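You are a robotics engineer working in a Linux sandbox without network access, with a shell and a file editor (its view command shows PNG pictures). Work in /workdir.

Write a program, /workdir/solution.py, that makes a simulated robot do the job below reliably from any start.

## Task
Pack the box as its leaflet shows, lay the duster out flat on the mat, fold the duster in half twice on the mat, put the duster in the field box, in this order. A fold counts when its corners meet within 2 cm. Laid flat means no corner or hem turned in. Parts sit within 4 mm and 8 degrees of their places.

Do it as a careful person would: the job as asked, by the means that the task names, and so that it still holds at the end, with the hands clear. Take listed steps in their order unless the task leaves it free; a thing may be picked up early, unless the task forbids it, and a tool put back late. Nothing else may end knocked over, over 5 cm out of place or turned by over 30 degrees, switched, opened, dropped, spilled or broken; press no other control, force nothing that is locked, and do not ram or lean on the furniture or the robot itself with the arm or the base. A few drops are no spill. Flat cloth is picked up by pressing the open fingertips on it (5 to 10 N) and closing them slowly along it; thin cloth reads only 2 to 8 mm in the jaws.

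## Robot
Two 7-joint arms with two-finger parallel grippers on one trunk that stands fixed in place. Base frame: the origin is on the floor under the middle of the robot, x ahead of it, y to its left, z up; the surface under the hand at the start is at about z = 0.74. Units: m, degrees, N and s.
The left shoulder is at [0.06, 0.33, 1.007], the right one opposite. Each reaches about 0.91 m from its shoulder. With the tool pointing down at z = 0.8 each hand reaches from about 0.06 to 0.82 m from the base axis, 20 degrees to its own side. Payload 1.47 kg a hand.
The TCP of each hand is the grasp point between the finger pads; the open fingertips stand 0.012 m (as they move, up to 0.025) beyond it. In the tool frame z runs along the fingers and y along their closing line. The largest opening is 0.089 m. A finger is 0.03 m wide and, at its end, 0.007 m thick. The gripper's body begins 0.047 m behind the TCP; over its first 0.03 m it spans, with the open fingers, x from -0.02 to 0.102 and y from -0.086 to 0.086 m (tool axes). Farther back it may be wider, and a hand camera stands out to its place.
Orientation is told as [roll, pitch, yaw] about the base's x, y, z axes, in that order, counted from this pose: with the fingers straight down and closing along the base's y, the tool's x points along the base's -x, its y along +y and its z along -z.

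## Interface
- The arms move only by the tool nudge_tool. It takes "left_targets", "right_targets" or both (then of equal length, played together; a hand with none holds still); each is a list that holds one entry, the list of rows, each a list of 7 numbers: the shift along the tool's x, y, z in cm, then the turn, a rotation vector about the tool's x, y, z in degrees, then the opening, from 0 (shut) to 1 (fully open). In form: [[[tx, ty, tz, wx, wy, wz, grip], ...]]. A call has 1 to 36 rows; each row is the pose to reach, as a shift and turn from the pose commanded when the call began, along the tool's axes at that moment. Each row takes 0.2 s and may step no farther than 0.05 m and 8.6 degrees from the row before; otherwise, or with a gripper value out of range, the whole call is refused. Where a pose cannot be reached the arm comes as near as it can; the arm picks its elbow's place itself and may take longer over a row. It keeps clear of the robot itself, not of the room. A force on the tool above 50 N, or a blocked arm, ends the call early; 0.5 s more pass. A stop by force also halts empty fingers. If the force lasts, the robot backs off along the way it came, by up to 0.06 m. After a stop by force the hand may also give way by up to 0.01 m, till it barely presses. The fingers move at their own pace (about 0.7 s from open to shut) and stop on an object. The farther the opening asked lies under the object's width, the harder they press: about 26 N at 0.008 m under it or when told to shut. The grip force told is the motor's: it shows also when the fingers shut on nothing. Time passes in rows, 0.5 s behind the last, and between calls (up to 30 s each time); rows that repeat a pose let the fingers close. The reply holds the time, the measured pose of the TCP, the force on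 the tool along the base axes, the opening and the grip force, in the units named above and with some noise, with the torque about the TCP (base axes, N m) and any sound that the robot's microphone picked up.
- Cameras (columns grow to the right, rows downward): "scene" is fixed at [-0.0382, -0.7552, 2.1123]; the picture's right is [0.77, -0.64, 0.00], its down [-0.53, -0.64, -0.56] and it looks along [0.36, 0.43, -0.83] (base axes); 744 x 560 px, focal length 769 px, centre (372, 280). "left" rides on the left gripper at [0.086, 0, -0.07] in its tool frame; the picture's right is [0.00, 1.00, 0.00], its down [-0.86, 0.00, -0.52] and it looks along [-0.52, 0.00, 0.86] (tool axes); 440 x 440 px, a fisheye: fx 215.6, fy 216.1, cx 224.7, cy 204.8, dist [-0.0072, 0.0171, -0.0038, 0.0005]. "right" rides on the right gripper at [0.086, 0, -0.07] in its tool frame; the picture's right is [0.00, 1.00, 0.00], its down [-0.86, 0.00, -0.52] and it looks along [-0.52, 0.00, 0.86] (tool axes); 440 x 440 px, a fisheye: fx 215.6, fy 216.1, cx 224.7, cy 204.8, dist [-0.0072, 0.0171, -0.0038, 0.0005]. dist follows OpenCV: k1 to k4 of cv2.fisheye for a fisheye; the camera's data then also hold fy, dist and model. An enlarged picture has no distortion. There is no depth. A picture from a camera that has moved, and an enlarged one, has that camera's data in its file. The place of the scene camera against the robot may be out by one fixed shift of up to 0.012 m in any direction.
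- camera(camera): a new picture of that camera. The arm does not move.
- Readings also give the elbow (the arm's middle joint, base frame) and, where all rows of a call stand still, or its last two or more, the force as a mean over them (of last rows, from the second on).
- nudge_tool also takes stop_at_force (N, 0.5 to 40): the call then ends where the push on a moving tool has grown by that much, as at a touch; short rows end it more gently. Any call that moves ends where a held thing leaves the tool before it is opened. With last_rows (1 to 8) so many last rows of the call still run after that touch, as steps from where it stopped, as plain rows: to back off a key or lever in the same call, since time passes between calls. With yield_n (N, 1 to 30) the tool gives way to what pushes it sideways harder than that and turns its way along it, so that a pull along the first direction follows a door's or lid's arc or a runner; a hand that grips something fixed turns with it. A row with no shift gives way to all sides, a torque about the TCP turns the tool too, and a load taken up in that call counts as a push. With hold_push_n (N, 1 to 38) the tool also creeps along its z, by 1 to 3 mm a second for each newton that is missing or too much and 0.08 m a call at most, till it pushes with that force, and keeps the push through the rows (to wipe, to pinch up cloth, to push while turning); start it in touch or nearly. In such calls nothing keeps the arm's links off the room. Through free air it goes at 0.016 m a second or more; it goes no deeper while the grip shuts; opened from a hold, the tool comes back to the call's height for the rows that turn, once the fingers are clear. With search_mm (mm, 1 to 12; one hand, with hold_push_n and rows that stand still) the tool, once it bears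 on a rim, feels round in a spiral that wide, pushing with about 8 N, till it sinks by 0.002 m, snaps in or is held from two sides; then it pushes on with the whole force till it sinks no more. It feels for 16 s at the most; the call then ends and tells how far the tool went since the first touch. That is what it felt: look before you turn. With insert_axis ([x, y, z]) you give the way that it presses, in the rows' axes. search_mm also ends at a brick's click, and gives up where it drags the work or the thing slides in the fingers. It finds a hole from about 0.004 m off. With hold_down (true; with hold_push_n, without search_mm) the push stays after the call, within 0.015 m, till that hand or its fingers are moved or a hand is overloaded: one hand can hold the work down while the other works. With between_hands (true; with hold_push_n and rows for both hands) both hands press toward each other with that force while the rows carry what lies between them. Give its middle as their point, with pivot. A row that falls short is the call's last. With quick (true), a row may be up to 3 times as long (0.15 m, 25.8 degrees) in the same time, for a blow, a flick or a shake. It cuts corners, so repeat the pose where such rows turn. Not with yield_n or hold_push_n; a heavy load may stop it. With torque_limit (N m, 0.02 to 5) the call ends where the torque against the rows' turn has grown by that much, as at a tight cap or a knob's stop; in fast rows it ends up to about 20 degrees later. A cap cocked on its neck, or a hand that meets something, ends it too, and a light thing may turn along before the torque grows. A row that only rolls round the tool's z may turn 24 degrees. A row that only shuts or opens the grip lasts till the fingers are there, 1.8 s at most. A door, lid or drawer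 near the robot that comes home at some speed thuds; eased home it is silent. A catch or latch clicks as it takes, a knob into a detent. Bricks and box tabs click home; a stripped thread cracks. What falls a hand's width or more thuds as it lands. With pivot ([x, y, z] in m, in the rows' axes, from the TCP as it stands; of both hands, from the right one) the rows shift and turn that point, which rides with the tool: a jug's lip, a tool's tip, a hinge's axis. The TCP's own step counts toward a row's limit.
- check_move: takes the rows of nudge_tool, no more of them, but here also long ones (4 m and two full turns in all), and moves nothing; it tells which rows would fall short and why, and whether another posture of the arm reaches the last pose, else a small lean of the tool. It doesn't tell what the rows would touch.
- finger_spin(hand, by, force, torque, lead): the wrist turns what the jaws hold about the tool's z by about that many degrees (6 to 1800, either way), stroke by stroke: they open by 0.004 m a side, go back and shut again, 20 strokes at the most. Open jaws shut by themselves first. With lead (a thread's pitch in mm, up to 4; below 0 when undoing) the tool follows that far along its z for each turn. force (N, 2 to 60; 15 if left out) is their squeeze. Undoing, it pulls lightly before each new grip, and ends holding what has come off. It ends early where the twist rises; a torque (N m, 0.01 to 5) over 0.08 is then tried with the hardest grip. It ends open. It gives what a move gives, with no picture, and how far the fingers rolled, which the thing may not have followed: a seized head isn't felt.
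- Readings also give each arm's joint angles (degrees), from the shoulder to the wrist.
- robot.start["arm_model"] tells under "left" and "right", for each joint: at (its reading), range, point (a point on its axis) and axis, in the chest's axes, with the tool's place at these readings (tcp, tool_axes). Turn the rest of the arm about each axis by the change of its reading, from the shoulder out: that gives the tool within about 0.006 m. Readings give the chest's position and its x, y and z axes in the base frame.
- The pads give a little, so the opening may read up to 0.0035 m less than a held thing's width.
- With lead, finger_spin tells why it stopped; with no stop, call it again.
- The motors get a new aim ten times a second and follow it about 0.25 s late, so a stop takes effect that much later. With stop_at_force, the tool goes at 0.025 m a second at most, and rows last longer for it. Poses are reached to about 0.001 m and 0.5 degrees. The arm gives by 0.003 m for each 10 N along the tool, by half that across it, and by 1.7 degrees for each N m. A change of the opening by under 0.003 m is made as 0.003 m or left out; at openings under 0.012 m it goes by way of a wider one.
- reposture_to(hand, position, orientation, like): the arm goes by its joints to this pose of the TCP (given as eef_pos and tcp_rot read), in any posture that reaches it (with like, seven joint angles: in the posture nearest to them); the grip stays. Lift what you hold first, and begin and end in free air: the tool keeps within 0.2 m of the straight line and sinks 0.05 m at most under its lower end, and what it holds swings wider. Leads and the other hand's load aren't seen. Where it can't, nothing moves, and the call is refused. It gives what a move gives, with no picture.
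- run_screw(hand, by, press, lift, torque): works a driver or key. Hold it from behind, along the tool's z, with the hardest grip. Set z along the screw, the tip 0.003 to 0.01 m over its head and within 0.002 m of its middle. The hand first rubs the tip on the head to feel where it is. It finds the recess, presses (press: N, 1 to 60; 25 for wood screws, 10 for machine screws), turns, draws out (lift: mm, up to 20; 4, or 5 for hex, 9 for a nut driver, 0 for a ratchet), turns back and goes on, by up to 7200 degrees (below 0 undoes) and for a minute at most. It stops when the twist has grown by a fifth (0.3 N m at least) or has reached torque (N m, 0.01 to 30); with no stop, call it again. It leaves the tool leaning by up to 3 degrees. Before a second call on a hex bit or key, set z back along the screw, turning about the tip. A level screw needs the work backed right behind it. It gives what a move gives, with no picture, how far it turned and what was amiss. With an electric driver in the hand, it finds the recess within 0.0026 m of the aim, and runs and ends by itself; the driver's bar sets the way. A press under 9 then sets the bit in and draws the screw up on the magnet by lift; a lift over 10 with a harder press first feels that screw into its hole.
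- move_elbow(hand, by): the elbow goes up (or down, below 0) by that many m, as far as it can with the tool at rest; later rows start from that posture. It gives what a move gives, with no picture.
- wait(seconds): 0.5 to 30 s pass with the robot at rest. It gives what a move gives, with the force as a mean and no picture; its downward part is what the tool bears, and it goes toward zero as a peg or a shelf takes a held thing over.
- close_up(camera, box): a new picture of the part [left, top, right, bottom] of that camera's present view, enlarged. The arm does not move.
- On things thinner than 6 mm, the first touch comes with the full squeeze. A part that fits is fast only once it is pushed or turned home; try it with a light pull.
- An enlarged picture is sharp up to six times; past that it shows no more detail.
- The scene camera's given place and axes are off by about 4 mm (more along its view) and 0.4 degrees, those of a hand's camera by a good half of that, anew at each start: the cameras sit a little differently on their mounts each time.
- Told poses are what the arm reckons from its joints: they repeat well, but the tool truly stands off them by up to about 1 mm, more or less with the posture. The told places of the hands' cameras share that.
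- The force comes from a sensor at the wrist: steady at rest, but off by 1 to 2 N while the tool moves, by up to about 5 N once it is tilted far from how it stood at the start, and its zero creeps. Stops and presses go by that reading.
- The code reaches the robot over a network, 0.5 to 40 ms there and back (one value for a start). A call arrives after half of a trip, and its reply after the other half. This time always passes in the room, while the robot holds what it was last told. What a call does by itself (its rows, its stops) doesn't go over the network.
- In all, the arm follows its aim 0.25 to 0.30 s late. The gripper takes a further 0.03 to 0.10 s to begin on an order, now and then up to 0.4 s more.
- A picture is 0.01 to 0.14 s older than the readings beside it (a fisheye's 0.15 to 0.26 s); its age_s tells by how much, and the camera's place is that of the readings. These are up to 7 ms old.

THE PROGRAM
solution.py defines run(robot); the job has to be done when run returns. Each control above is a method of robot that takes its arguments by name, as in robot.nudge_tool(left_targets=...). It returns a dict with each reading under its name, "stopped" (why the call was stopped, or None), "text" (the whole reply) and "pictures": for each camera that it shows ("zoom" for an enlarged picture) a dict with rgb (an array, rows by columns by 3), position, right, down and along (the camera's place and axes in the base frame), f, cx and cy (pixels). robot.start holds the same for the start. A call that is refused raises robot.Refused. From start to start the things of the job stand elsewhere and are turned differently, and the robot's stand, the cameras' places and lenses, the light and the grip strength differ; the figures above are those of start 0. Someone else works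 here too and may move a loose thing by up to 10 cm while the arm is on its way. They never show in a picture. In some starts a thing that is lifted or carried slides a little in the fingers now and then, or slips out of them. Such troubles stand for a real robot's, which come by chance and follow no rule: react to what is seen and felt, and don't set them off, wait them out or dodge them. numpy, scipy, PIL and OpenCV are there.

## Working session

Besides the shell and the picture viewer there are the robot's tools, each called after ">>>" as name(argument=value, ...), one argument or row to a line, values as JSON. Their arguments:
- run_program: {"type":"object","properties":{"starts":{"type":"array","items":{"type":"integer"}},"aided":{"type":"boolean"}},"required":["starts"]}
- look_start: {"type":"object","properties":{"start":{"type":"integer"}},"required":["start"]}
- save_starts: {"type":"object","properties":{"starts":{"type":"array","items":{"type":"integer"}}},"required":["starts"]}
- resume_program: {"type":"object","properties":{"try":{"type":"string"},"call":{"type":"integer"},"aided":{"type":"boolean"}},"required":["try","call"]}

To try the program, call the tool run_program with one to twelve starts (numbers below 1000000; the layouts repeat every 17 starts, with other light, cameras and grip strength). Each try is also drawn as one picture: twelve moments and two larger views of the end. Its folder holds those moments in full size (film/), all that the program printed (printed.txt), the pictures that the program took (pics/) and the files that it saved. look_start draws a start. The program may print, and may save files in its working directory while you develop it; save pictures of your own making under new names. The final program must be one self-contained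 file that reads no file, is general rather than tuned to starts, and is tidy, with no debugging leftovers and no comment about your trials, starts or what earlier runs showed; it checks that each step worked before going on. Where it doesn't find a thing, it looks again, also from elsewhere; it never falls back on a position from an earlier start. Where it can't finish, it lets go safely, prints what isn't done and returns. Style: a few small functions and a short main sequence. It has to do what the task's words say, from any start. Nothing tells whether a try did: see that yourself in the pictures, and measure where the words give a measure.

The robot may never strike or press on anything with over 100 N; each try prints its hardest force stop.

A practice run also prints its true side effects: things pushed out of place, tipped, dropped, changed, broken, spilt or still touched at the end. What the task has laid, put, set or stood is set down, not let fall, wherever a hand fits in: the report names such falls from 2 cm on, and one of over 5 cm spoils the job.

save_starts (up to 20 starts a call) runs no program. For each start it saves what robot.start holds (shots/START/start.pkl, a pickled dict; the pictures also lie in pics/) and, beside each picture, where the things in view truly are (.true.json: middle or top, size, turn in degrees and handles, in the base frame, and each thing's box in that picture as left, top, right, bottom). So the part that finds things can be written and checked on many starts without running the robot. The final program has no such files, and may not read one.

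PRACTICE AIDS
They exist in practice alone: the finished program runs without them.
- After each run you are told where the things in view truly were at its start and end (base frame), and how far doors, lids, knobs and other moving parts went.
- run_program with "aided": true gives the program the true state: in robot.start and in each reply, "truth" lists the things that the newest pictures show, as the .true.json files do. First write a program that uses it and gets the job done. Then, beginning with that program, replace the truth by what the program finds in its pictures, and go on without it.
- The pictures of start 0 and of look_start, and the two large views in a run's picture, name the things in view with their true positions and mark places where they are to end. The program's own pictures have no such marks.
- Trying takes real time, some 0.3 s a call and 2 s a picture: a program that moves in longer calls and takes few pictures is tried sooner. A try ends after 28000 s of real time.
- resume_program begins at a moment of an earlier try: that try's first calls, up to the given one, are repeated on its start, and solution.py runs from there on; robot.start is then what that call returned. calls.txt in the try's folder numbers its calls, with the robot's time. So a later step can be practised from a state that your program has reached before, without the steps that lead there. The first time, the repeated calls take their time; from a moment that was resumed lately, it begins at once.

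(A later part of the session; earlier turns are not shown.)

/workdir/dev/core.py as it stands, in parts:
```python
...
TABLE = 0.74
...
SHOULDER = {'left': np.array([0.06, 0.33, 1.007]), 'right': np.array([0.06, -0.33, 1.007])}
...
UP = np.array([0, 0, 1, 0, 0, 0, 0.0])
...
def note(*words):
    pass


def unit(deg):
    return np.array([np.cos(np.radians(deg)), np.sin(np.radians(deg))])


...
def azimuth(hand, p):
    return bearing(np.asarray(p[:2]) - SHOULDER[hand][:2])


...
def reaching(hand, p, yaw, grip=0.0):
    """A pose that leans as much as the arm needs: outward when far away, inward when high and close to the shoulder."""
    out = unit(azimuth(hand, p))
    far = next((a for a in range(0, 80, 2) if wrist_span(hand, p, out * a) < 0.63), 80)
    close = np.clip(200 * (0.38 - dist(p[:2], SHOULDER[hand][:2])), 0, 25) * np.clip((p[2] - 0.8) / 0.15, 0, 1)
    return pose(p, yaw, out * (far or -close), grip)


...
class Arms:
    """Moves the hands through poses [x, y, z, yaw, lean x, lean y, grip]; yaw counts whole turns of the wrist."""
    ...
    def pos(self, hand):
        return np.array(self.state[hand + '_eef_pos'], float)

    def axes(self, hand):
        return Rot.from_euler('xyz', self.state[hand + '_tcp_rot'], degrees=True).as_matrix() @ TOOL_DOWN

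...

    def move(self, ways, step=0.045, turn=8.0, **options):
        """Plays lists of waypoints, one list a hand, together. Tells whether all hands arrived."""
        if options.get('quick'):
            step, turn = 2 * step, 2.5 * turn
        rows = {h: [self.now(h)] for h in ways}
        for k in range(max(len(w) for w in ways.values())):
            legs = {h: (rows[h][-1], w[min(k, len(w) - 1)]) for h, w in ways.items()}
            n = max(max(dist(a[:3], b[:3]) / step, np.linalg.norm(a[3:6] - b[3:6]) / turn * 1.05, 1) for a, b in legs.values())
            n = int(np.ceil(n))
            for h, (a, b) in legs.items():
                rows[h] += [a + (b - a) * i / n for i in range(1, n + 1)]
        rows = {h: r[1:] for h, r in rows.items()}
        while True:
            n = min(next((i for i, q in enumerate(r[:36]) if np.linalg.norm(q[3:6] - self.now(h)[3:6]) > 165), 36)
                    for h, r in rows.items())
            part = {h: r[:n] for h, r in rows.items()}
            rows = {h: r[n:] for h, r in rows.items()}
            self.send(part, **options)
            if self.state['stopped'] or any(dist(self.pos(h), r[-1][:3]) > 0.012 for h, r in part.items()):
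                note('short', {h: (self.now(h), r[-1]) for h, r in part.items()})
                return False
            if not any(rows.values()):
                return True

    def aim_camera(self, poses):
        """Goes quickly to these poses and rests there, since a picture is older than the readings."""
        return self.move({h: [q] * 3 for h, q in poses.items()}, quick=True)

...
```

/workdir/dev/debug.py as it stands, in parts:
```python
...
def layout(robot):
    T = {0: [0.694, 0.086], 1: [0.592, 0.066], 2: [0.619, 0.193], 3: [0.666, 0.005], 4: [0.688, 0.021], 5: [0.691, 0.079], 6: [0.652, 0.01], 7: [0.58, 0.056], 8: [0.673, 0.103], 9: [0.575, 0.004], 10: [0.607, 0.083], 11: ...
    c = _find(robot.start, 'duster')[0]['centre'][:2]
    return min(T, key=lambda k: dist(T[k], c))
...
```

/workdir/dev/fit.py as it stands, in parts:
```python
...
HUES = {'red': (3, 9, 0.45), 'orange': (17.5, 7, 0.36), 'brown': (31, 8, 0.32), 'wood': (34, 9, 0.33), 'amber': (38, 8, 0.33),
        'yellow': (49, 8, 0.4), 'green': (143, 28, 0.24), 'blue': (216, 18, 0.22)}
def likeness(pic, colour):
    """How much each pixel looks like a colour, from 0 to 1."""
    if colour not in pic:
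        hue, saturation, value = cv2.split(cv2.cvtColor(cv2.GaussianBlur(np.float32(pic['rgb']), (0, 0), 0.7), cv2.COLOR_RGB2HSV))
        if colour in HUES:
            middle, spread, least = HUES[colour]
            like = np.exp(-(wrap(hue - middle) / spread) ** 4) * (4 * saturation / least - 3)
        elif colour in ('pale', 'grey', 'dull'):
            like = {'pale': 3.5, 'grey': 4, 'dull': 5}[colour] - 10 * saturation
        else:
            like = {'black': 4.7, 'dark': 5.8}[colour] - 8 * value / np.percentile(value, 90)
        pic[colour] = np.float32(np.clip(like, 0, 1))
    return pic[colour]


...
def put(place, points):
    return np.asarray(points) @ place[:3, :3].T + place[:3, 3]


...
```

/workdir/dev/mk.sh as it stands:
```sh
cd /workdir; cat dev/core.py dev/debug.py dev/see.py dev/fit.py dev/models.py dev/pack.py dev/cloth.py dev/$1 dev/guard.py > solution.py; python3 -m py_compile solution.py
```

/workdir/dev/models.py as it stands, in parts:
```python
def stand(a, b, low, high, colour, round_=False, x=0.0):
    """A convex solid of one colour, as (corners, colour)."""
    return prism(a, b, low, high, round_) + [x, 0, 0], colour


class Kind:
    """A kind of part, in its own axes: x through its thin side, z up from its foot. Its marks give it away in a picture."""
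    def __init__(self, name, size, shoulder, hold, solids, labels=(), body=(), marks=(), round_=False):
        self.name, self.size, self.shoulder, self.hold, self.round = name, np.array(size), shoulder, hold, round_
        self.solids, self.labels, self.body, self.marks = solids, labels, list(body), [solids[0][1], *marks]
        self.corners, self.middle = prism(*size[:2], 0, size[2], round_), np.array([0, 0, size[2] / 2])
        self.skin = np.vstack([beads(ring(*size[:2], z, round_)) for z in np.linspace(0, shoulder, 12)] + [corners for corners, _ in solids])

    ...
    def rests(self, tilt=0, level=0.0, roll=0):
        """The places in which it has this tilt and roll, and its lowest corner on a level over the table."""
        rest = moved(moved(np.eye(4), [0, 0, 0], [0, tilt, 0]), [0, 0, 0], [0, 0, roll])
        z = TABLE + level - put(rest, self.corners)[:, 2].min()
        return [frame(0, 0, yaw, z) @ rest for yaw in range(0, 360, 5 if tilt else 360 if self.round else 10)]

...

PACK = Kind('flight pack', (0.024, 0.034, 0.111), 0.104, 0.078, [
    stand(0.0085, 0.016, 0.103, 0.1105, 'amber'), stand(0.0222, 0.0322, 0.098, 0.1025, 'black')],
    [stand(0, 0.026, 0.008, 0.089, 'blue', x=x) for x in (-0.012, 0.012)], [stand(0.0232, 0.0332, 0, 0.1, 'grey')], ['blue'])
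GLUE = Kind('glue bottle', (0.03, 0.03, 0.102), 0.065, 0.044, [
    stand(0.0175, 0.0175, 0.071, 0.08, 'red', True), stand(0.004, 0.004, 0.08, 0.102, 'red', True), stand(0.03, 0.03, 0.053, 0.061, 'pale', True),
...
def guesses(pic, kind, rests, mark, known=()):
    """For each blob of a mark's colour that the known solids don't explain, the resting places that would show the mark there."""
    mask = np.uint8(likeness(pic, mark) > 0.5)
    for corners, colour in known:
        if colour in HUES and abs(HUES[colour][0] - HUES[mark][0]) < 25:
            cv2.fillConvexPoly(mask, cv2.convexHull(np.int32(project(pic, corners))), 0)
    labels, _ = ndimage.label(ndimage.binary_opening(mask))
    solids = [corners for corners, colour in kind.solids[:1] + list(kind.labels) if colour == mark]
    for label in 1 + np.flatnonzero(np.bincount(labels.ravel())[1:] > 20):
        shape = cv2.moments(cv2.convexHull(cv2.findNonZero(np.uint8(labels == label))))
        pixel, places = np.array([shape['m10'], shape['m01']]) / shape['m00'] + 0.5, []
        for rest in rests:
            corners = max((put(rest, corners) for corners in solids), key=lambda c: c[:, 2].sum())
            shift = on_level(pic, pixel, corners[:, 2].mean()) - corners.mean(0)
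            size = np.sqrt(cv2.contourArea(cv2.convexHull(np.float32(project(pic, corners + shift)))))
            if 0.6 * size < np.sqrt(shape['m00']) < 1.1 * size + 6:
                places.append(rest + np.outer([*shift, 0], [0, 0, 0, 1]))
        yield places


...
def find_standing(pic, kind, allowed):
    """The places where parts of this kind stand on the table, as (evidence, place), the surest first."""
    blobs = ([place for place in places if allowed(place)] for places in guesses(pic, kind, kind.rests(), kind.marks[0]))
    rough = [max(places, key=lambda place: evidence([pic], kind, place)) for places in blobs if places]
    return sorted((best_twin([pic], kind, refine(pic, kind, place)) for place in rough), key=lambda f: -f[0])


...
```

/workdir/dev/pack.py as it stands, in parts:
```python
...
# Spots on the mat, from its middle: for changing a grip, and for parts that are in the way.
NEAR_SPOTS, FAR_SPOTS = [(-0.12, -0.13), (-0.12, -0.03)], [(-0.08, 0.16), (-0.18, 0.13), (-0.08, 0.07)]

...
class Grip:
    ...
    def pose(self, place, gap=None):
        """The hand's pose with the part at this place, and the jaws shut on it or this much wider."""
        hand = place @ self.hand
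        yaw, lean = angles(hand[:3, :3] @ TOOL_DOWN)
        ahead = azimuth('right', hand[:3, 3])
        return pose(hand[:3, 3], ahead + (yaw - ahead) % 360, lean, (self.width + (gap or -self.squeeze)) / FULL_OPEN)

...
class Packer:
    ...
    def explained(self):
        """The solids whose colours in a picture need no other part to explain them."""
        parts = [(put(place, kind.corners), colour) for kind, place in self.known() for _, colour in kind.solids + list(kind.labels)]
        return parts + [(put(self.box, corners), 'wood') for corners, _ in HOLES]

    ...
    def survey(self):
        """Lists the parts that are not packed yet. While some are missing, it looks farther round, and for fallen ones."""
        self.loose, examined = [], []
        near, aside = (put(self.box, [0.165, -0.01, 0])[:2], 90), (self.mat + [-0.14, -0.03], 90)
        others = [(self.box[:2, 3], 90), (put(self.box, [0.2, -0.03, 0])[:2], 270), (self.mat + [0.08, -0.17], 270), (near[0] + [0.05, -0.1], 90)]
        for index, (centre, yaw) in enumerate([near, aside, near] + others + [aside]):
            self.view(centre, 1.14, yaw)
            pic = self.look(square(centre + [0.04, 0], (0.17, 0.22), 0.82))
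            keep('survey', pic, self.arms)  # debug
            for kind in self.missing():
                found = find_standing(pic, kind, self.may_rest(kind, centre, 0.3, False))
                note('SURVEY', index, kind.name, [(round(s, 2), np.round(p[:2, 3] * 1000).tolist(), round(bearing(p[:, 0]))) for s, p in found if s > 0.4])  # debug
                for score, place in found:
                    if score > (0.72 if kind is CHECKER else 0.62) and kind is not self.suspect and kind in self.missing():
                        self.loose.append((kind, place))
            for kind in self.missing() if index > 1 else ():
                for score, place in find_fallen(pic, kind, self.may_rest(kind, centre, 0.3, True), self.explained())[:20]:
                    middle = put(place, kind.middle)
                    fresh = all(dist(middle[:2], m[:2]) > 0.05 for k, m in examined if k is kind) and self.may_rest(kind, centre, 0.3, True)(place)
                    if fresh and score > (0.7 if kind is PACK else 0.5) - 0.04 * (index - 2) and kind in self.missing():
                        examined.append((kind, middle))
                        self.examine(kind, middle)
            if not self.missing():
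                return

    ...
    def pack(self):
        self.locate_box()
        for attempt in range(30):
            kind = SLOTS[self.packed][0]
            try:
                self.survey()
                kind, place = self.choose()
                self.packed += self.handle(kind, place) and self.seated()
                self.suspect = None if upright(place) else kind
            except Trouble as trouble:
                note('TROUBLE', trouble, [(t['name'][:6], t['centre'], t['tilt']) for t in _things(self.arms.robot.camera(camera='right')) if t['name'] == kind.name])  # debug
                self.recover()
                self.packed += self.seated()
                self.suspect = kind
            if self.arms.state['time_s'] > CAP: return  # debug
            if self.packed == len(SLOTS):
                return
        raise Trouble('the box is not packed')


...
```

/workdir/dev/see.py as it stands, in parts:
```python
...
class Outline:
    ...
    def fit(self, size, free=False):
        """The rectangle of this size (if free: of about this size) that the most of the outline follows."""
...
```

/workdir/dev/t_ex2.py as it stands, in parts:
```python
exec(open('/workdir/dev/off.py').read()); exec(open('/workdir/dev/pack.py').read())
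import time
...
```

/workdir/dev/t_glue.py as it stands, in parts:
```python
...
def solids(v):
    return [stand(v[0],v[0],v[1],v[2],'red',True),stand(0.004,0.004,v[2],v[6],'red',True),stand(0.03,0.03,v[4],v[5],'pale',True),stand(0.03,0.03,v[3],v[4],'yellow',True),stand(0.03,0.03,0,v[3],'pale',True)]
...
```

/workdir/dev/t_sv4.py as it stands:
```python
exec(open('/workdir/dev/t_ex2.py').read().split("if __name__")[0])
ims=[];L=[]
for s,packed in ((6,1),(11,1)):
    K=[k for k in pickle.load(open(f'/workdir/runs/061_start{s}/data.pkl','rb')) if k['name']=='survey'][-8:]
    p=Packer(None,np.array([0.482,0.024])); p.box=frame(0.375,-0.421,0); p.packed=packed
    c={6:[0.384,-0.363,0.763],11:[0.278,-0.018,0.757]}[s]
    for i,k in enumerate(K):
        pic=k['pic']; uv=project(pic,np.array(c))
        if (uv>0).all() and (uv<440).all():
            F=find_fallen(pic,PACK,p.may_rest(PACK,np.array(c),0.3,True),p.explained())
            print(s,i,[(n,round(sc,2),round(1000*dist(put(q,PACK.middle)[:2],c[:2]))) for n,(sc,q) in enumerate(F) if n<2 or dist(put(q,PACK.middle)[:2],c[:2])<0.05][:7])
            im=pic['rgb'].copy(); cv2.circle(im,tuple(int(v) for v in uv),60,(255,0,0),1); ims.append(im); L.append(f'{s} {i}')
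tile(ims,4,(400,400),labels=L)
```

```bash
cd /workdir; cat > dev/x24.py <<'EOF'


CAP = 900
def run(robot):
    arms = Arms(robot)
    def tell(n):
        print(n, np.round(arms.pos('right'), 2).tolist(), 'e', np.round(arms.state['right_elbow'], 2).tolist(), np.round(arms.state['right_joint angles']).astype(int).tolist(), arms.state['time_s'])
    def up():
        arms.state = robot.move_elbow(hand='right', by=0.4); tell('  up')
    arms.move({'left': [pose([0.55, 0.344, 1.02], 180, grip=1)]}, quick=True)
    v = layout(robot)
    print([(round(j['range'][0]), round(j['range'][1])) for j in robot.start['arm_model']['right']['joints']] if v == 0 and 'joints' in robot.start['arm_model']['right'] else '')
    arms.aim_camera({'right': pose([0.57, -0.4, 0.975], 270, grip=0.6)}); tell('a')
    arms.aim_camera({'right': reaching('right', [0.375, -0.471, 1.14], 90, 1)}); tell('view')
    if v == 0: up()
    p = [0.28, -0.143, 0.975]; out = unit(azimuth('right', p))
    lean = {0: -18, 1: 0, 2: -30, 3: 15}[v] * out
    arms.aim_camera({'right': pose(p, 90, lean, 0.6)}); tell('ex90')
    up()
    arms.aim_camera({'right': pose(p, 270, lean, 0.6)}); tell('ex270')
    up()
    ok = arms.move({'right': [pose([0.29, -0.145, 0.9], 173, lean / 2, 0.5), pose([0.29, -0.145, 0.8], 173, (0, 0), 0.5)]}); tell(f'down {ok}')
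    up()
    ok = arms.move({'right': [pose([0.29, -0.145, 0.9], 173, (0, 0), 0.5)]}); tell(f'rise {ok}')
    ok = arms.move({'right': [pose([0.5, -0.25, 0.97], 90, (0, 0), 0.5)]}); tell(f'out {ok}')
    up()
EOF
sh dev/mk.sh x24.py
```

```text
(no output)
```

>>> run_program(
  starts=[0,1,2,3],
  aided=true,
)

```text
start 0: the program ran to its end; ended at 29 s after 17 calls; force stops 0; side effects: none; picture: runs/062_start0/film.png
truly, at the start (base frame, m): flight pack middle [0.559, -0.413, 0.795], turned 65.0 degrees; flight pack middle [0.641, -0.461, 0.795], turned 174.0 degrees; glue bottle middle [0.597, -0.539, 0.791], turned -156.0 degrees; propeller tube middle [0.635, -0.395, 0.807], turned -169.0 degrees; cell checker middle [0.542, -0.545, 0.778], turned 3.0 degrees; duster middle [0.694, 0.086, 0.761], its own corners [[0.65, 0.173, 0.741], [0.605, 0.092, 0.754], [0.756, -0.012, 0.8], [0.741, 0.162, 0.745]], 17% lying open; mat top [0.482, 0.024, 0.74], turned -90.0 degrees; field box top [0.343, -0.421, 0.746], turned -90.0 degrees; charging chart middle [0.243, -0.764, 0.873], turned 0.0 degrees; field box middle [0.375, -0.421, 0.763], turned -90.0 degrees
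truly, at the end (base frame, m): flight pack middle [0.559, -0.413, 0.795], turned 65.0 degrees; flight pack middle [0.641, -0.461, 0.795], turned 174.0 degrees; glue bottle middle [0.597, -0.539, 0.791], turned -156.0 degrees; propeller tube middle [0.635, -0.395, 0.807], turned -169.0 degrees; cell checker middle [0.542, -0.545, 0.778], turned 3.0 degrees; duster middle [0.694, 0.086, 0.761], its own corners [[0.65, 0.173, 0.741], [0.605, 0.092, 0.754], [0.756, -0.012, 0.8], [0.741, 0.162, 0.745]], 17% lying open; mat top [0.482, 0.024, 0.74], turned -90.0 degrees; field box top [0.343, -0.421, 0.746], turned -90.0 degrees; field box middle [0.375, -0.421, 0.763], turned -90.0 degrees; folded teal t-shirt middle [0.378, 0.461, 0.771], turned -89.0 degrees; folded teal t-shirt middle [0.376, 0.453, 0.75], turned -91.0 degrees; field box leaflet middle [0.807, -0.334, 0.873], turned -98.0 degrees

a [0.57, -0.4, 0.97] e [0.15, -0.34, 1.29] [2, 9, -11, 105, 2, 66, -99] 7.6
view [0.37, -0.47, 1.14] e [0.02, -0.33, 1.3] [-13, -18, -9, 106, -2, 99, 68] 11.2
  up [0.38, -0.47, 1.14] e [0.02, -0.33, 1.3] [-13, -18, -9, 106, -2, 99, 68] 12.0
ex90 [0.28, -0.14, 0.98] e [-0.03, -0.31, 1.29] [2, -25, 33, 134, 10, 86, 118] 14.0
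  up [0.28, -0.14, 0.98] e [-0.01, -0.33, 1.3] [17, -22, 21, 134, 6, 85, 123] 15.0
ex270 [0.28, -0.14, 0.97] e [0.02, -0.37, 1.3] [44, -20, -3, 134, -1, 84, -49] 18.6
  up [0.28, -0.14, 0.97] e [0.02, -0.37, 1.3] [44, -20, -3, 134, -1, 84, -49] 19.5
down True [0.29, -0.15, 0.8] e [0.04, -0.33, 1.3] [29, -14, 10, 164, 5, 31, 42] 23.3
  up [0.29, -0.15, 0.8] e [0.04, -0.33, 1.3] [29, -14, 10, 164, 5, 31, 42] 24.1
rise True [0.29, -0.14, 0.9] e [-0.04, -0.37, 1.28] [30, -31, 9, 157, 6, 54, 41] 25.3
out True [0.5, -0.25, 0.97] e [0.09, -0.32, 1.3] [4, -4, 6, 121, 1, 63, 100] 28.0
  up [0.5, -0.25, 0.97] e [0.09, -0.32, 1.3] [4, -4, 6, 121, 1, 63, 100] 28.9

start 1: the program ran to its end; ended at 29 s after 16 calls; force stops 0; side effects: none; picture: runs/062_start1/film.png
truly, at the start (base frame, m): flight pack middle [0.572, -0.334, 0.795], turned -120.0 degrees; flight pack middle [0.675, -0.358, 0.795], turned 35.0 degrees; glue bottle middle [0.562, -0.432, 0.791], turned 102.0 degrees; propeller tube middle [0.646, -0.458, 0.807], turned 151.0 degrees; cell checker middle [0.619, -0.533, 0.778], turned 120.0 degrees; duster middle [0.592, 0.066, 0.761], its own corners [[0.542, 0.159, 0.741], [0.497, 0.099, 0.747], [0.696, -0.058, 0.741], [0.589, 0.12, 0.749]], 20% lying open; mat top [0.482, 0.024, 0.74], turned -90.0 degrees; field box top [0.343, -0.421, 0.746], turned -90.0 degrees; charging chart middle [0.243, -0.764, 0.873], turned 0.0 degrees; field box middle [0.375, -0.421, 0.763], turned -90.0 degrees
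truly, at the end (base frame, m): flight pack middle [0.572, -0.334, 0.795], turned -120.0 degrees; flight pack middle [0.675, -0.358, 0.795], turned 35.0 degrees; glue bottle middle [0.562, -0.432, 0.791], turned 102.0 degrees; propeller tube middle [0.646, -0.458, 0.807], turned 151.0 degrees; cell checker middle [0.619, -0.533, 0.778], turned 120.0 degrees; duster middle [0.592, 0.066, 0.761], its own corners [[0.542, 0.159, 0.741], [0.497, 0.099, 0.747], [0.696, -0.058, 0.741], [0.589, 0.12, 0.749]], 20% lying open; mat top [0.482, 0.024, 0.74], turned -90.0 degrees; field box top [0.343, -0.421, 0.746], turned -90.0 degrees; field box middle [0.375, -0.421, 0.763], turned -90.0 degrees; folded teal t-shirt middle [0.378, 0.461, 0.771], turned -89.0 degrees; folded teal t-shirt middle [0.376, 0.453, 0.75], turned -91.0 degrees; field box leaflet middle [0.831, -0.359, 0.873], turned -97.0 degrees

a [0.57, -0.4, 0.97] e [0.15, -0.35, 1.29] [-13, 8, 5, 106, -1, 66, -97] 7.9
view [0.38, -0.47, 1.14] e [0.03, -0.31, 1.3] [-30, -18, 5, 105, 1, 100, 64] 11.5
ex90 [0.28, -0.14, 0.98] e [-0.13, -0.25, 1.22] [-12, -51, 41, 146, 31, 79, 100] 13.4
  up [0.28, -0.14, 0.98] e [-0.08, -0.36, 1.27] [19, -39, 17, 148, 12, 70, 119] 14.7
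ex270 [0.28, -0.14, 0.97] e [0.0, -0.46, 1.27] [60, -39, -17, 148, -11, 70, -39] 18.2
  up [0.28, -0.14, 0.97] e [-0.02, -0.44, 1.27] [49, -37, -7, 148, -5, 69, -45] 19.2
down True [0.29, -0.15, 0.8] e [0.03, -0.33, 1.3] [25, -14, 15, 164, 7, 31, 41] 23.0
  up [0.29, -0.15, 0.8] e [0.03, -0.33, 1.3] [26, -14, 15, 164, 7, 30, 41] 23.8
rise True [0.29, -0.15, 0.9] e [-0.04, -0.37, 1.28] [26, -32, 13, 157, 8, 54, 39] 24.9
out True [0.5, -0.25, 0.97] e [0.09, -0.32, 1.3] [0, -4, 10, 121, 1, 63, 100] 27.7
  up [0.5, -0.25, 0.97] e [0.09, -0.32, 1.3] [0, -4, 10, 121, 1, 63, 99] 28.5

start 2: the program ran to its end; ended at 29 s after 16 calls; force stops 0; side effects: none; picture: runs/062_start2/film.png
truly, at the start (base frame, m): flight pack middle [0.556, -0.217, 0.795], turned -31.0 degrees; flight pack middle [0.603, -0.375, 0.795], turned -69.0 degrees; glue bottle middle [0.565, -0.317, 0.791], turned 136.0 degrees; propeller tube middle [0.665, -0.21, 0.807], turned 82.0 degrees; cell checker middle [0.558, -0.449, 0.778], turned 124.0 degrees; duster middle [0.619, 0.193, 0.762], its own corners [[0.566, 0.287, 0.741], [0.531, 0.225, 0.753], [0.707, 0.058, 0.744], [0.609, 0.256, 0.763]], 20% lying open; mat top [0.482, 0.124, 0.74], turned -90.0 degrees; field box top [0.343, -0.321, 0.746], turned -90.0 degrees; charging chart middle [0.243, -0.664, 0.873], turned 0.0 degrees; field box middle [0.375, -0.321, 0.763], turned -90.0 degrees
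truly, at the end (base frame, m): flight pack middle [0.556, -0.217, 0.795], turned -31.0 degrees; flight pack middle [0.603, -0.375, 0.795], turned -69.0 degrees; glue bottle middle [0.565, -0.317, 0.791], turned 136.0 degrees; propeller tube middle [0.665, -0.21, 0.807], turned 82.0 degrees; cell checker middle [0.558, -0.449, 0.778], turned 124.0 degrees; duster middle [0.619, 0.193, 0.762], its own corners [[0.566, 0.287, 0.741], [0.531, 0.225, 0.753], [0.707, 0.058, 0.744], [0.609, 0.256, 0.763]], 20% lying open; mat top [0.482, 0.124, 0.74], turned -90.0 degrees; field box top [0.343, -0.321, 0.746], turned -90.0 degrees; field box middle [0.375, -0.321, 0.763], turned -90.0 degrees; field box leaflet middle [0.846, -0.245, 0.873], turned -85.0 degrees; folded teal t-shirt middle [0.378, 0.561, 0.771], turned -89.0 degrees; folded teal t-shirt middle [0.376, 0.553, 0.75], turned -91.0 degrees; teal t-shirt middle [0.881, 0.214, 0.779], its own corners (two of the hem, then the upper outer ends) [[0.8, 0.219, 0.746], [0.876, 0.237, 0.745], [0.897, 0.115, 0.745], [0.82, 0.287, 0.747]], the middle of its top edge [0.973, 0.161, 0.746], 17% lying open; laundry tub middle [0.872, 0.204, 0.782], turned -90.0 degrees

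a [0.57, -0.4, 0.98] e [0.15, -0.35, 1.29] [-20, 8, 12, 106, -2, 66, -96] 8.3
view [0.38, -0.47, 1.14] e [0.03, -0.3, 1.3] [-39, -18, 12, 105, 3, 99, 62] 11.9
ex90 [0.28, -0.14, 0.98] e [0.0, -0.24, 1.28] [-32, -24, 64, 124, 14, 97, 112] 13.9
  up [0.28, -0.14, 0.98] e [0.03, -0.28, 1.3] [-12, -14, 48, 125, 7, 95, 122] 15.1
ex270 [0.28, -0.14, 0.97] e [0.05, -0.31, 1.3] [10, -11, 28, 125, 3, 94, -54] 18.6
  up [0.28, -0.14, 0.98] e [0.05, -0.31, 1.3] [10, -11, 28, 125, 3, 94, -54] 19.5
down True [0.29, -0.15, 0.8] e [0.01, -0.3, 1.3] [2, -17, 41, 163, 21, 33, 30] 23.3
  up [0.29, -0.15, 0.8] e [0.03, -0.32, 1.3] [20, -15, 21, 164, 10, 31, 38] 24.6
rise True [0.29, -0.14, 0.9] e [-0.05, -0.36, 1.28] [24, -32, 15, 156, 10, 54, 38] 25.7
out True [0.5, -0.25, 0.97] e [0.09, -0.32, 1.3] [-3, -4, 13, 121, 1, 63, 100] 28.5
  up [0.5, -0.25, 0.97] e [0.09, -0.32, 1.3] [-3, -4, 13, 121, 1, 63, 100] 29.4

start 3: the program ran to its end; ended at 28 s after 16 calls; force stops 0; side effects: none; picture: runs/062_start3/film.png
truly, at the start (base frame, m): flight pack middle [0.554, -0.442, 0.795], turned -119.0 degrees; flight pack middle [0.633, -0.552, 0.795], turned -25.0 degrees; glue bottle middle [0.626, -0.492, 0.791], turned 41.0 degrees; propeller tube middle [0.604, -0.364, 0.807], turned 176.0 degrees; cell checker middle [0.622, -0.287, 0.778], turned -72.0 degrees; duster middle [0.666, 0.005, 0.762], its own corners [[0.605, 0.087, 0.741], [0.569, 0.022, 0.747], [0.776, -0.113, 0.746], [0.716, 0.078, 0.741]], 19% lying open; mat top [0.482, 0.024, 0.74], turned -90.0 degrees; field box top [0.344, -0.421, 0.746], turned -90.0 degrees; charging chart middle [0.243, -0.764, 0.873], turned 0.0 degrees; field box middle [0.375, -0.421, 0.763], turned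 -90.0 degrees; folded teal t-shirt middle [0.378, 0.461, 0.771], turned -89.0 degrees
truly, at the end (base frame, m): flight pack middle [0.554, -0.442, 0.795], turned -119.0 degrees; flight pack middle [0.633, -0.552, 0.795], turned -25.0 degrees; glue bottle middle [0.626, -0.492, 0.791], turned 41.0 degrees; propeller tube middle [0.604, -0.364, 0.807], turned 176.0 degrees; cell checker middle [0.622, -0.287, 0.778], turned -72.0 degrees; duster middle [0.666, 0.005, 0.762], its own corners [[0.605, 0.087, 0.741], [0.569, 0.022, 0.747], [0.776, -0.113, 0.746], [0.716, 0.078, 0.741]], 19% lying open; mat top [0.482, 0.024, 0.74], turned -90.0 degrees; field box top [0.344, -0.421, 0.746], turned -90.0 degrees; field box middle [0.375, -0.421, 0.763], turned -90.0 degrees; folded teal t-shirt middle [0.378, 0.461, 0.771], turned -89.0 degrees; folded teal t-shirt middle [0.376, 0.453, 0.75], turned -91.0 degrees; field box leaflet middle [0.851, -0.352, 0.873], turned -82.0 degrees

a [0.57, -0.4, 0.98] e [0.15, -0.37, 1.29] [-44, 10, 39, 105, -8, 66, -92] 7.6
view [0.38, -0.47, 1.14] e [0.06, -0.26, 1.3] [-66, -21, 32, 105, 10, 101, 55] 11.1
ex90 [0.28, -0.14, 0.97] e [-0.17, -0.15, 1.07] [-31, -85, 44, 155, 58, 94, 78] 13.0
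  up [0.28, -0.14, 0.97] e [-0.12, -0.42, 1.23] [28, -53, 11, 160, 12, 58, 120] 14.7
ex270 [0.28, -0.14, 0.97] e [0.01, -0.54, 1.21] [70, -57, -25, 159, -27, 62, -26] 18.1
  up [0.28, -0.14, 0.97] e [-0.03, -0.52, 1.22] [60, -54, -17, 160, -18, 59, -34] 19.1
down True [0.29, -0.14, 0.8] e [0.04, -0.34, 1.3] [37, -14, 2, 164, 2, 30, 44] 22.9
  up [0.29, -0.14, 0.8] e [0.04, -0.34, 1.3] [37, -14, 2, 164, 2, 30, 44] 23.7
rise True [0.29, -0.14, 0.9] e [-0.02, -0.39, 1.29] [36, -30, 3, 156, 2, 54, 45] 24.9
out True [0.5, -0.25, 0.97] e [0.09, -0.33, 1.3] [12, -4, -2, 121, 0, 63, 100] 27.6
  up [0.5, -0.25, 0.97] e [0.09, -0.33, 1.3] [12, -4, -2, 121, 0, 63, 100] 28.4
```

```bash
cd /workdir; python3 - <<'EOF'
s=open('dev/core.py').read()
s=s.replace('''    def move(self, ways, step=0.045, turn=8.0, **options):
        """Plays lists of waypoints, one list a hand, together. Tells whether all hands arrived."""
        if options.get('quick'):
            step, turn = 2 * step, 2.5 * turn
''','''    def lift_elbow(self, hand):
        """Brings the elbow back up if it has swung aside, as it does bit by bit."""
        side = np.cross(self.pos(hand) - 0.247 * self.axes(hand)[:, 2] - SHOULDER[hand], UP[:3])
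        if abs((self.state[hand + '_elbow'] - SHOULDER[hand]) @ side) > 0.11 * np.linalg.norm(side):
            self.state = self.robot.move_elbow(hand=hand, by=0.4)
            note('ELBOW', hand, self.state[hand + '_elbow'], self.state['time_s'])

    def move(self, ways, step=0.045, turn=8.0, **options):
        """Plays lists of waypoints, one list a hand, together. Tells whether all hands arrived."""
        if options.get('quick'):
            step, turn = 2 * step, 2.5 * turn
        for hand in ways:
            if self.pos(hand)[2] > TABLE + 0.15:
                self.lift_elbow(hand)
''')
open('dev/core.py','w').write(s)

s=open('dev/fit.py').read()
s=s.replace('''        elif colour in ('pale', 'grey', 'dull'):''','''        elif colour == 'steel':
            # Bluish like the mat, but narrow and brighter than anything bluish around it.
            bluish = value * (abs(hue - 222) < 30) * (saturation > 0.05)
            around = ndimage.grey_opening(bluish, int(0.055 * pic['f'] / (pic['position'][2] - TABLE)))
            like = 7 * (bluish - np.maximum(around, 0.45 * np.percentile(value, 90))) / (value + 1) - 0.5
        elif colour in ('pale', 'grey', 'dull'):''')
open('dev/fit.py','w').write(s)

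s=open('dev/models.py').read()
s=s.replace("self.solids, self.labels, self.body, self.marks = solids, labels, list(body), [solids[0][1], *marks]","self.solids, self.labels, self.body = solids, list(labels), list(body)\n        self.marks = {solids[0][1]: [solids[0]], **dict(marks)}")
old=s[s.index("PACK = Kind("):s.index("GLUE = Kind(")]
new='''PACK_LABELS, PACK_BODY = [stand(0, 0.026, 0.008, 0.089, 'blue', x=x) for x in (-0.012, 0.012)], [stand(0.0232, 0.0332, 0, 0.1, 'grey')]
PACK = Kind('flight pack', (0.024, 0.034, 0.111), 0.104, 0.078, [stand(0.0085, 0.016, 0.103, 0.1105, 'amber'), stand(0.0222, 0.0322, 0.098, 0.1025, 'black')],
            PACK_LABELS, PACK_BODY, {'blue': PACK_LABELS, 'steel': PACK_BODY})
'''
s=s.replace(old,new)
s=s.replace("        if colour in HUES and abs(HUES[colour][0] - HUES[mark][0]) < 25:","        if mark not in HUES or colour in HUES and abs(HUES[colour][0] - HUES[mark][0]) < 25:")
s=s.replace("    solids = [corners for corners, colour in kind.solids[:1] + list(kind.labels) if colour == mark]\n","")
s=s.replace("corners = max((put(rest, corners) for corners in solids), key","corners = max((put(rest, corners) for corners, _ in kind.marks[mark]), key")
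s=s.replace("kind.rests(), kind.marks[0]))","kind.rests(), kind.solids[0][1]))")
open('dev/models.py','w').write(s)
s=open('dev/pack.py').read()
s=s.replace("kind.solids + list(kind.labels)]","kind.solids + kind.labels]")
s=s.replace("[(-0.08, 0.16), (-0.18, 0.13), (-0.08, 0.07)]","[(-0.1, 0.07), (-0.18, 0.09), (-0.06, 0)]").replace("range(30):","range(40):")
open('dev/pack.py','w').write(s)
EOF
sed -i "s/im=pic\['rgb'\].copy(); cv2/im=pic['rgb'].copy(); im[likeness(pic,'steel')>0.5]=(255,0,255); cv2/" dev/t_sv4.py; python3 dev/t_sv4.py; python3 dev/t_ex2.py | grep -v true; python3 dev/t_fall.py 2>&1 | cut -c1-330; python3 dev/t_sv4.py >/dev/null
```

```text
6 0 [(0, 0.57, 15), (1, 0.55, 15), (2, 0.54, 14), (3, 0.53, 3), (4, 0.52, 13), (5, 0.52, 9), (6, 0.5, 9)]
6 2 [(0, 0.56, 11), (1, 0.54, 15), (2, 0.53, 14), (3, 0.52, 4), (4, 0.51, 14), (5, 0.5, 9), (6, 0.48, 9)]
6 3 [(0, 0.69, 17), (1, 0.63, 19), (2, 0.62, 10), (3, 0.6, 10), (4, 0.58, 7), (5, 0.58, 10), (6, 0.57, 1)]
6 4 [(0, 0.54, 23), (1, 0.5, 12), (2, 0.49, 27), (3, 0.49, 21), (5, 0.44, 29), (13, 0.39, 22), (30, 0.22, 33)]
6 5 [(0, 0.51, 28), (1, 0.5, 17), (2, 0.47, 15), (3, 0.46, 11), (4, 0.44, 24), (5, 0.44, 6), (6, 0.43, 3)]
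6 6 [(0, 0.58, 21), (1, 0.57, 17), (2, 0.54, 18), (3, 0.51, 17), (4, 0.5, 10), (5, 0.49, 9), (6, 0.49, 5)]
11 1 [(0, 0.4, 19), (1, 0.37, 22), (2, 0.35, 8), (3, 0.33, 6), (5, 0.29, 27), (6, 0.27, 23), (7, 0.24, 18)]
11 7 [(0, 0.69, 9), (1, 0.6, 0), (2, 0.55, 1), (3, 0.44, 8), (4, 0.41, 28), (5, 0.38, 7), (7, 0.37, 7)]
[0.477, -0.397, 0.819] 27 0.84 [ 0.48 -0.4   0.82] 26.290775469179806 0.9889068603515625
[0.548, -0.362, 0.78] 126 0.55 [ 0.52 -0.37  0.8 ] 121.15184559098547 2.0671372413635254
[0.548, -0.362, 0.78] 126 0.63 [ 0.55 -0.36  0.78] 125.16605639783951 2.2861273288726807
44 48
good: [0.74, 0.75, 0.76, 0.77, 0.78, 0.78, 0.78, 0.78, 0.78, 0.79, 0.79, 0.79, 0.8, 0.8, 0.81, 0.82, 0.82, 0.82, 0.83, 0.83, 0.83, 0.83, 0.83, 0.84, 0.84, 0.84, 0.85, 0.86, 0.86, 0.86, 0.87, 0.87, 0.88, 0.88, 0.89, 0.89, 0.9, 0.91, 0.93, 0.94, 0.95, 0.96, 0.97, 0.97]
17 4 cell c 0.75 e[-3, 2, -4] tilt 61/50 [0.75] 0.9s
20 1 flight 0.75 e[0, 2, -6] tilt 90/90 [np.float64(0.75)] 2.2s
20 2 glue b 0.23 e[7, 7, 29] tilt 59/90 [0.23] 1.1s
23 1 flight 0.83 e[0, 1, 4] tilt 95/90 [0.83] 2.8s
```

View /workdir/tmp/m.png

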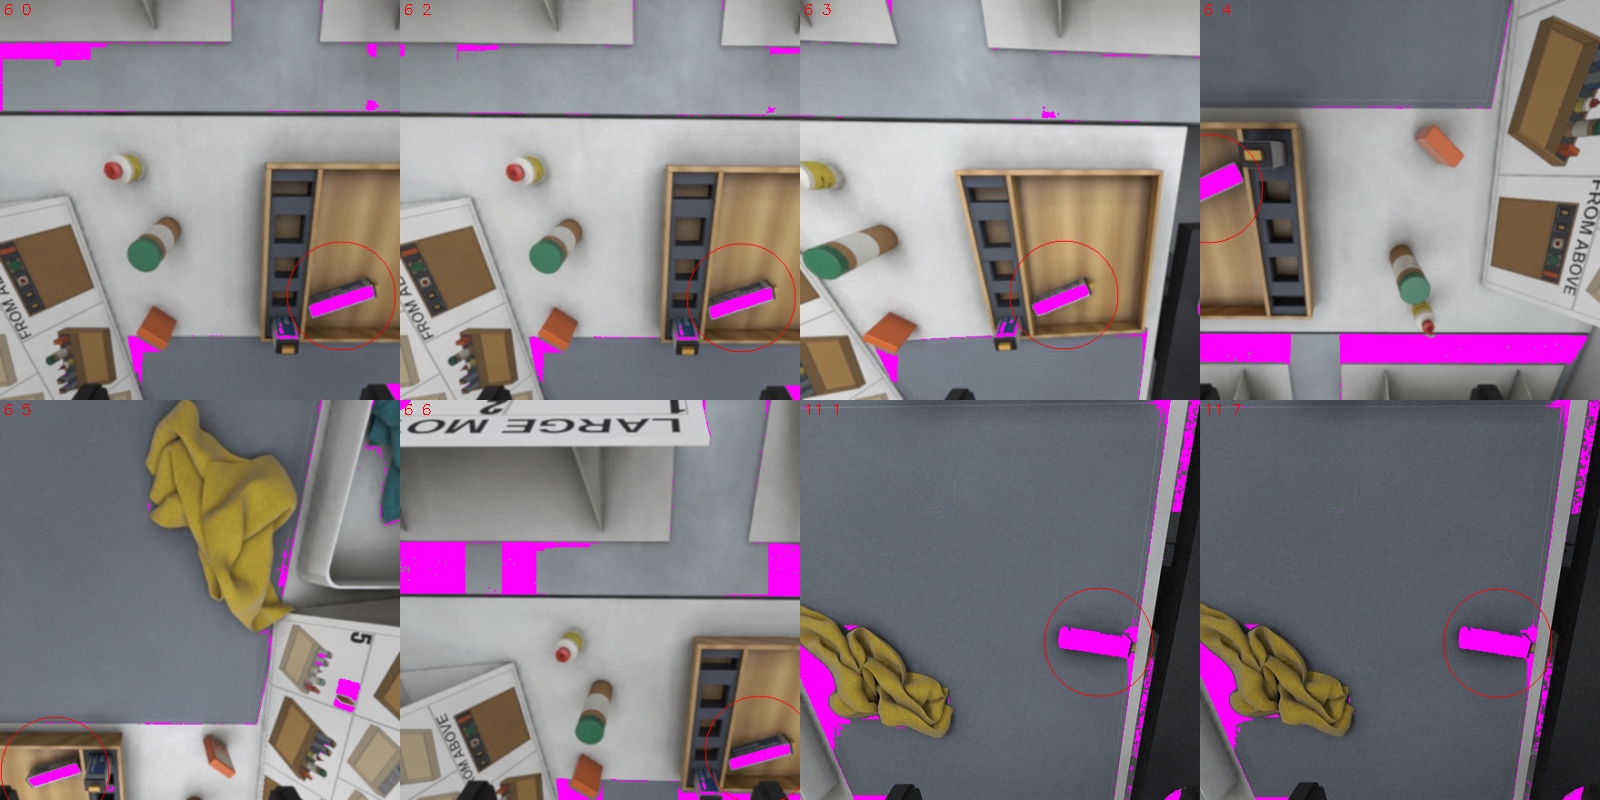

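```bash
cd /workdir; sed -i 's/score > (0.7 if kind is PACK else 0.5) - 0.04 \* (index - 2)/score > (0.6 if kind is PACK else 0.5) - 0.035 * (index - 2)/' dev/pack.py; cp dev/pack.py dev/pack_062.py; cp dev/models.py dev/models_062.py; cat dev/see.py; cat dev/main_cloth.py
```

```text
# ---------------------------------------------------------------- seeing the duster

DUSTER = np.array([0.410, 0.311])


def yellowness(rgb):
    r, g, b = cv2.split(cv2.GaussianBlur(rgb.astype(np.float32), (0, 0), 0.8))
    return np.where(g > 0.6 * r, (np.minimum(r, g) - b) / (r + g + b + 15), 0).astype(np.float32)


def largest(mask):
    labels, n = ndimage.label(mask)
    return ndimage.binary_fill_holes(labels == 1 + np.argmax(np.bincount(labels.ravel())[1:])) if n else mask


class Rect:
    """A level rectangle: its middle, the bearing of its first side, and its two side lengths."""

    def __init__(self, x, y, angle, length, width):
        self.centre, self.angle, self.size = np.array([x, y]), angle, np.array([length, width])
        self.axes = np.array([unit(angle), unit(angle + 90)])

    def at(self, a, b):
        """The point at these shares (-1 to 1) of the half sides."""
        return self.centre + (np.array([a, b]) * self.size / 2) @ self.axes

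    def outside(self, points):
        """How far the points lie outside the rim; negative inside."""
        return (abs((points - self.centre) @ self.axes.T) - self.size / 2).max(-1)

    def corners(self):
        return np.array([self.at(a, b) for a, b in ((1, 1), (-1, 1), (-1, -1), (1, -1))])


class Outline:
    """The outline of the yellow cloth in a picture, laid on a level plan."""

    def __init__(self, pic, plan, allowed=True):
        self.image = sample(pic, plan.points)
        self.plan = plan
        rough = largest(ndimage.binary_opening((sample(pic, plan.points, yellowness(pic['rgb'])) > 0.13) & allowed, iterations=2))
        if rough.sum() * plan.res ** 2 < 0.003:
            raise Trouble('the duster is not in sight')
        tint = self.image.astype(np.float32) @ np.float32([0.5, 0.5, -1])
        core = ndimage.binary_erosion(rough, iterations=7)
        level = cv2.GaussianBlur(tint * core, (0, 0), 10) / (cv2.GaussianBlur(np.float32(core), (0, 0), 10) + 1e-6)
        self.mask = largest(core | rough & (tint > 0.5 * level))
        self.area = self.mask.sum() * plan.res ** 2
        self.centre = plan.xy(np.argwhere(self.mask).mean(0)[::-1])
        raw = max(cv2.findContours(self.mask.astype(np.uint8), cv2.RETR_EXTERNAL, cv2.CHAIN_APPROX_NONE)[0], key=len)
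        raw = ndimage.gaussian_filter1d(plan.xy(raw[:, 0]), 1.5, axis=0, mode='wrap')
        arc = np.r_[0, np.cumsum(np.linalg.norm(np.diff(raw, axis=0), axis=1))]
        self.rim = np.stack([np.interp(np.arange(0, arc[-1], 0.001), arc, raw[:, i]) for i in (0, 1)], 1)
        if cv2.contourArea(np.float32(self.rim), oriented=True) < 0:
            self.rim = self.rim[::-1]

    def nearest(self, p):
        return self.rim[np.argmin(np.linalg.norm(self.rim - p, axis=1))]

    def tips(self, span=30, widest=135):
        """Convex bends of the outline as (point, inward bearing, angle), sharpest first."""
        ahead, behind = (np.roll(self.rim, -k, 0) - self.rim for k in (span, -span))
        first = np.degrees(np.arctan2(ahead[:, 1], ahead[:, 0]))
        angle = (np.degrees(np.arctan2(behind[:, 1], behind[:, 0])) - first) % 360
        peaks = np.flatnonzero((angle == ndimage.minimum_filter1d(angle, span + 1, mode='wrap')) & (angle < widest))
        return [(self.rim[i], first[i] + angle[i] / 2, angle[i]) for i in sorted(peaks, key=lambda i: angle[i])]

    def sides(self):
        """Pairs of tips that may end a side of the cloth, as (flaw, first tip, second tip, full length), counterclockwise."""
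        tips = [(np.argmin(np.linalg.norm(self.rim - p, axis=1)), p, angle) for p, _, angle in self.tips(widest=150)]
        for (i, p, a), (j, q, b) in itertools.permutations(tips, 2):
            bow = (np.roll(self.rim, -i, 0)[:(j - i) % len(self.rim)] - p) @ unit(bearing(q - p) - 90)
            if 0.24 < dist(p, q) < 0.44 and bow.max() < 0.06:
                length = DUSTER[int(dist(p, q) < 0.335)]
                yield abs(dist(p, q) - length) + 0.5 * bow.max() - 0.3 * bow.min() + 0.0006 * (abs(a - 92) + abs(b - 92)), p, q, length

    def fit(self, size, free=False):
        """The rectangle of this size (if free: of about this size) that the most of the outline follows."""
        rim, trials = self.rim[::4], []
        for angle in range(0, 180, 2):
            axes = np.array([unit(angle), unit(angle + 90)])
            lo, hi = np.percentile(rim @ axes.T, [4, 96], axis=0) + [size / 2, -size / 2]
            trials += [[*(np.array([a, b]) @ axes), angle, *size] for a in (lo[0], hi[0]) for b in (lo[1], hi[1])]
        start = min(trials, key=lambda t: abs(np.clip(Rect(*t).outside(rim), -0.015, 0.04)).mean())
        n = 5 if free else 3
        best = optimize.least_squares(lambda v: Rect(*v, *start[n:]).outside(rim), start[:n], loss='cauchy',
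                                      f_scale=0.003, x_scale=[1, 1, 200, 1, 1][:n]).x
        return Rect(*best, *start[n:])

    def corner_gaps(self, rect):
        return np.array([dist(c, self.nearest(c)) for c in rect.corners()])


CAP = 260
def run(robot):
    arms = Arms(robot)
    mat = np.array(_find(robot.start, 'mat')[0]['top'][:2])
    d = Duster(arms, mat)
    rect = d.second_fold(d.first_fold(d.lay_flat()))
    d.stow(rect, [0.343, mat[1] - 0.445])
    meet(arms, 'stowed')
```

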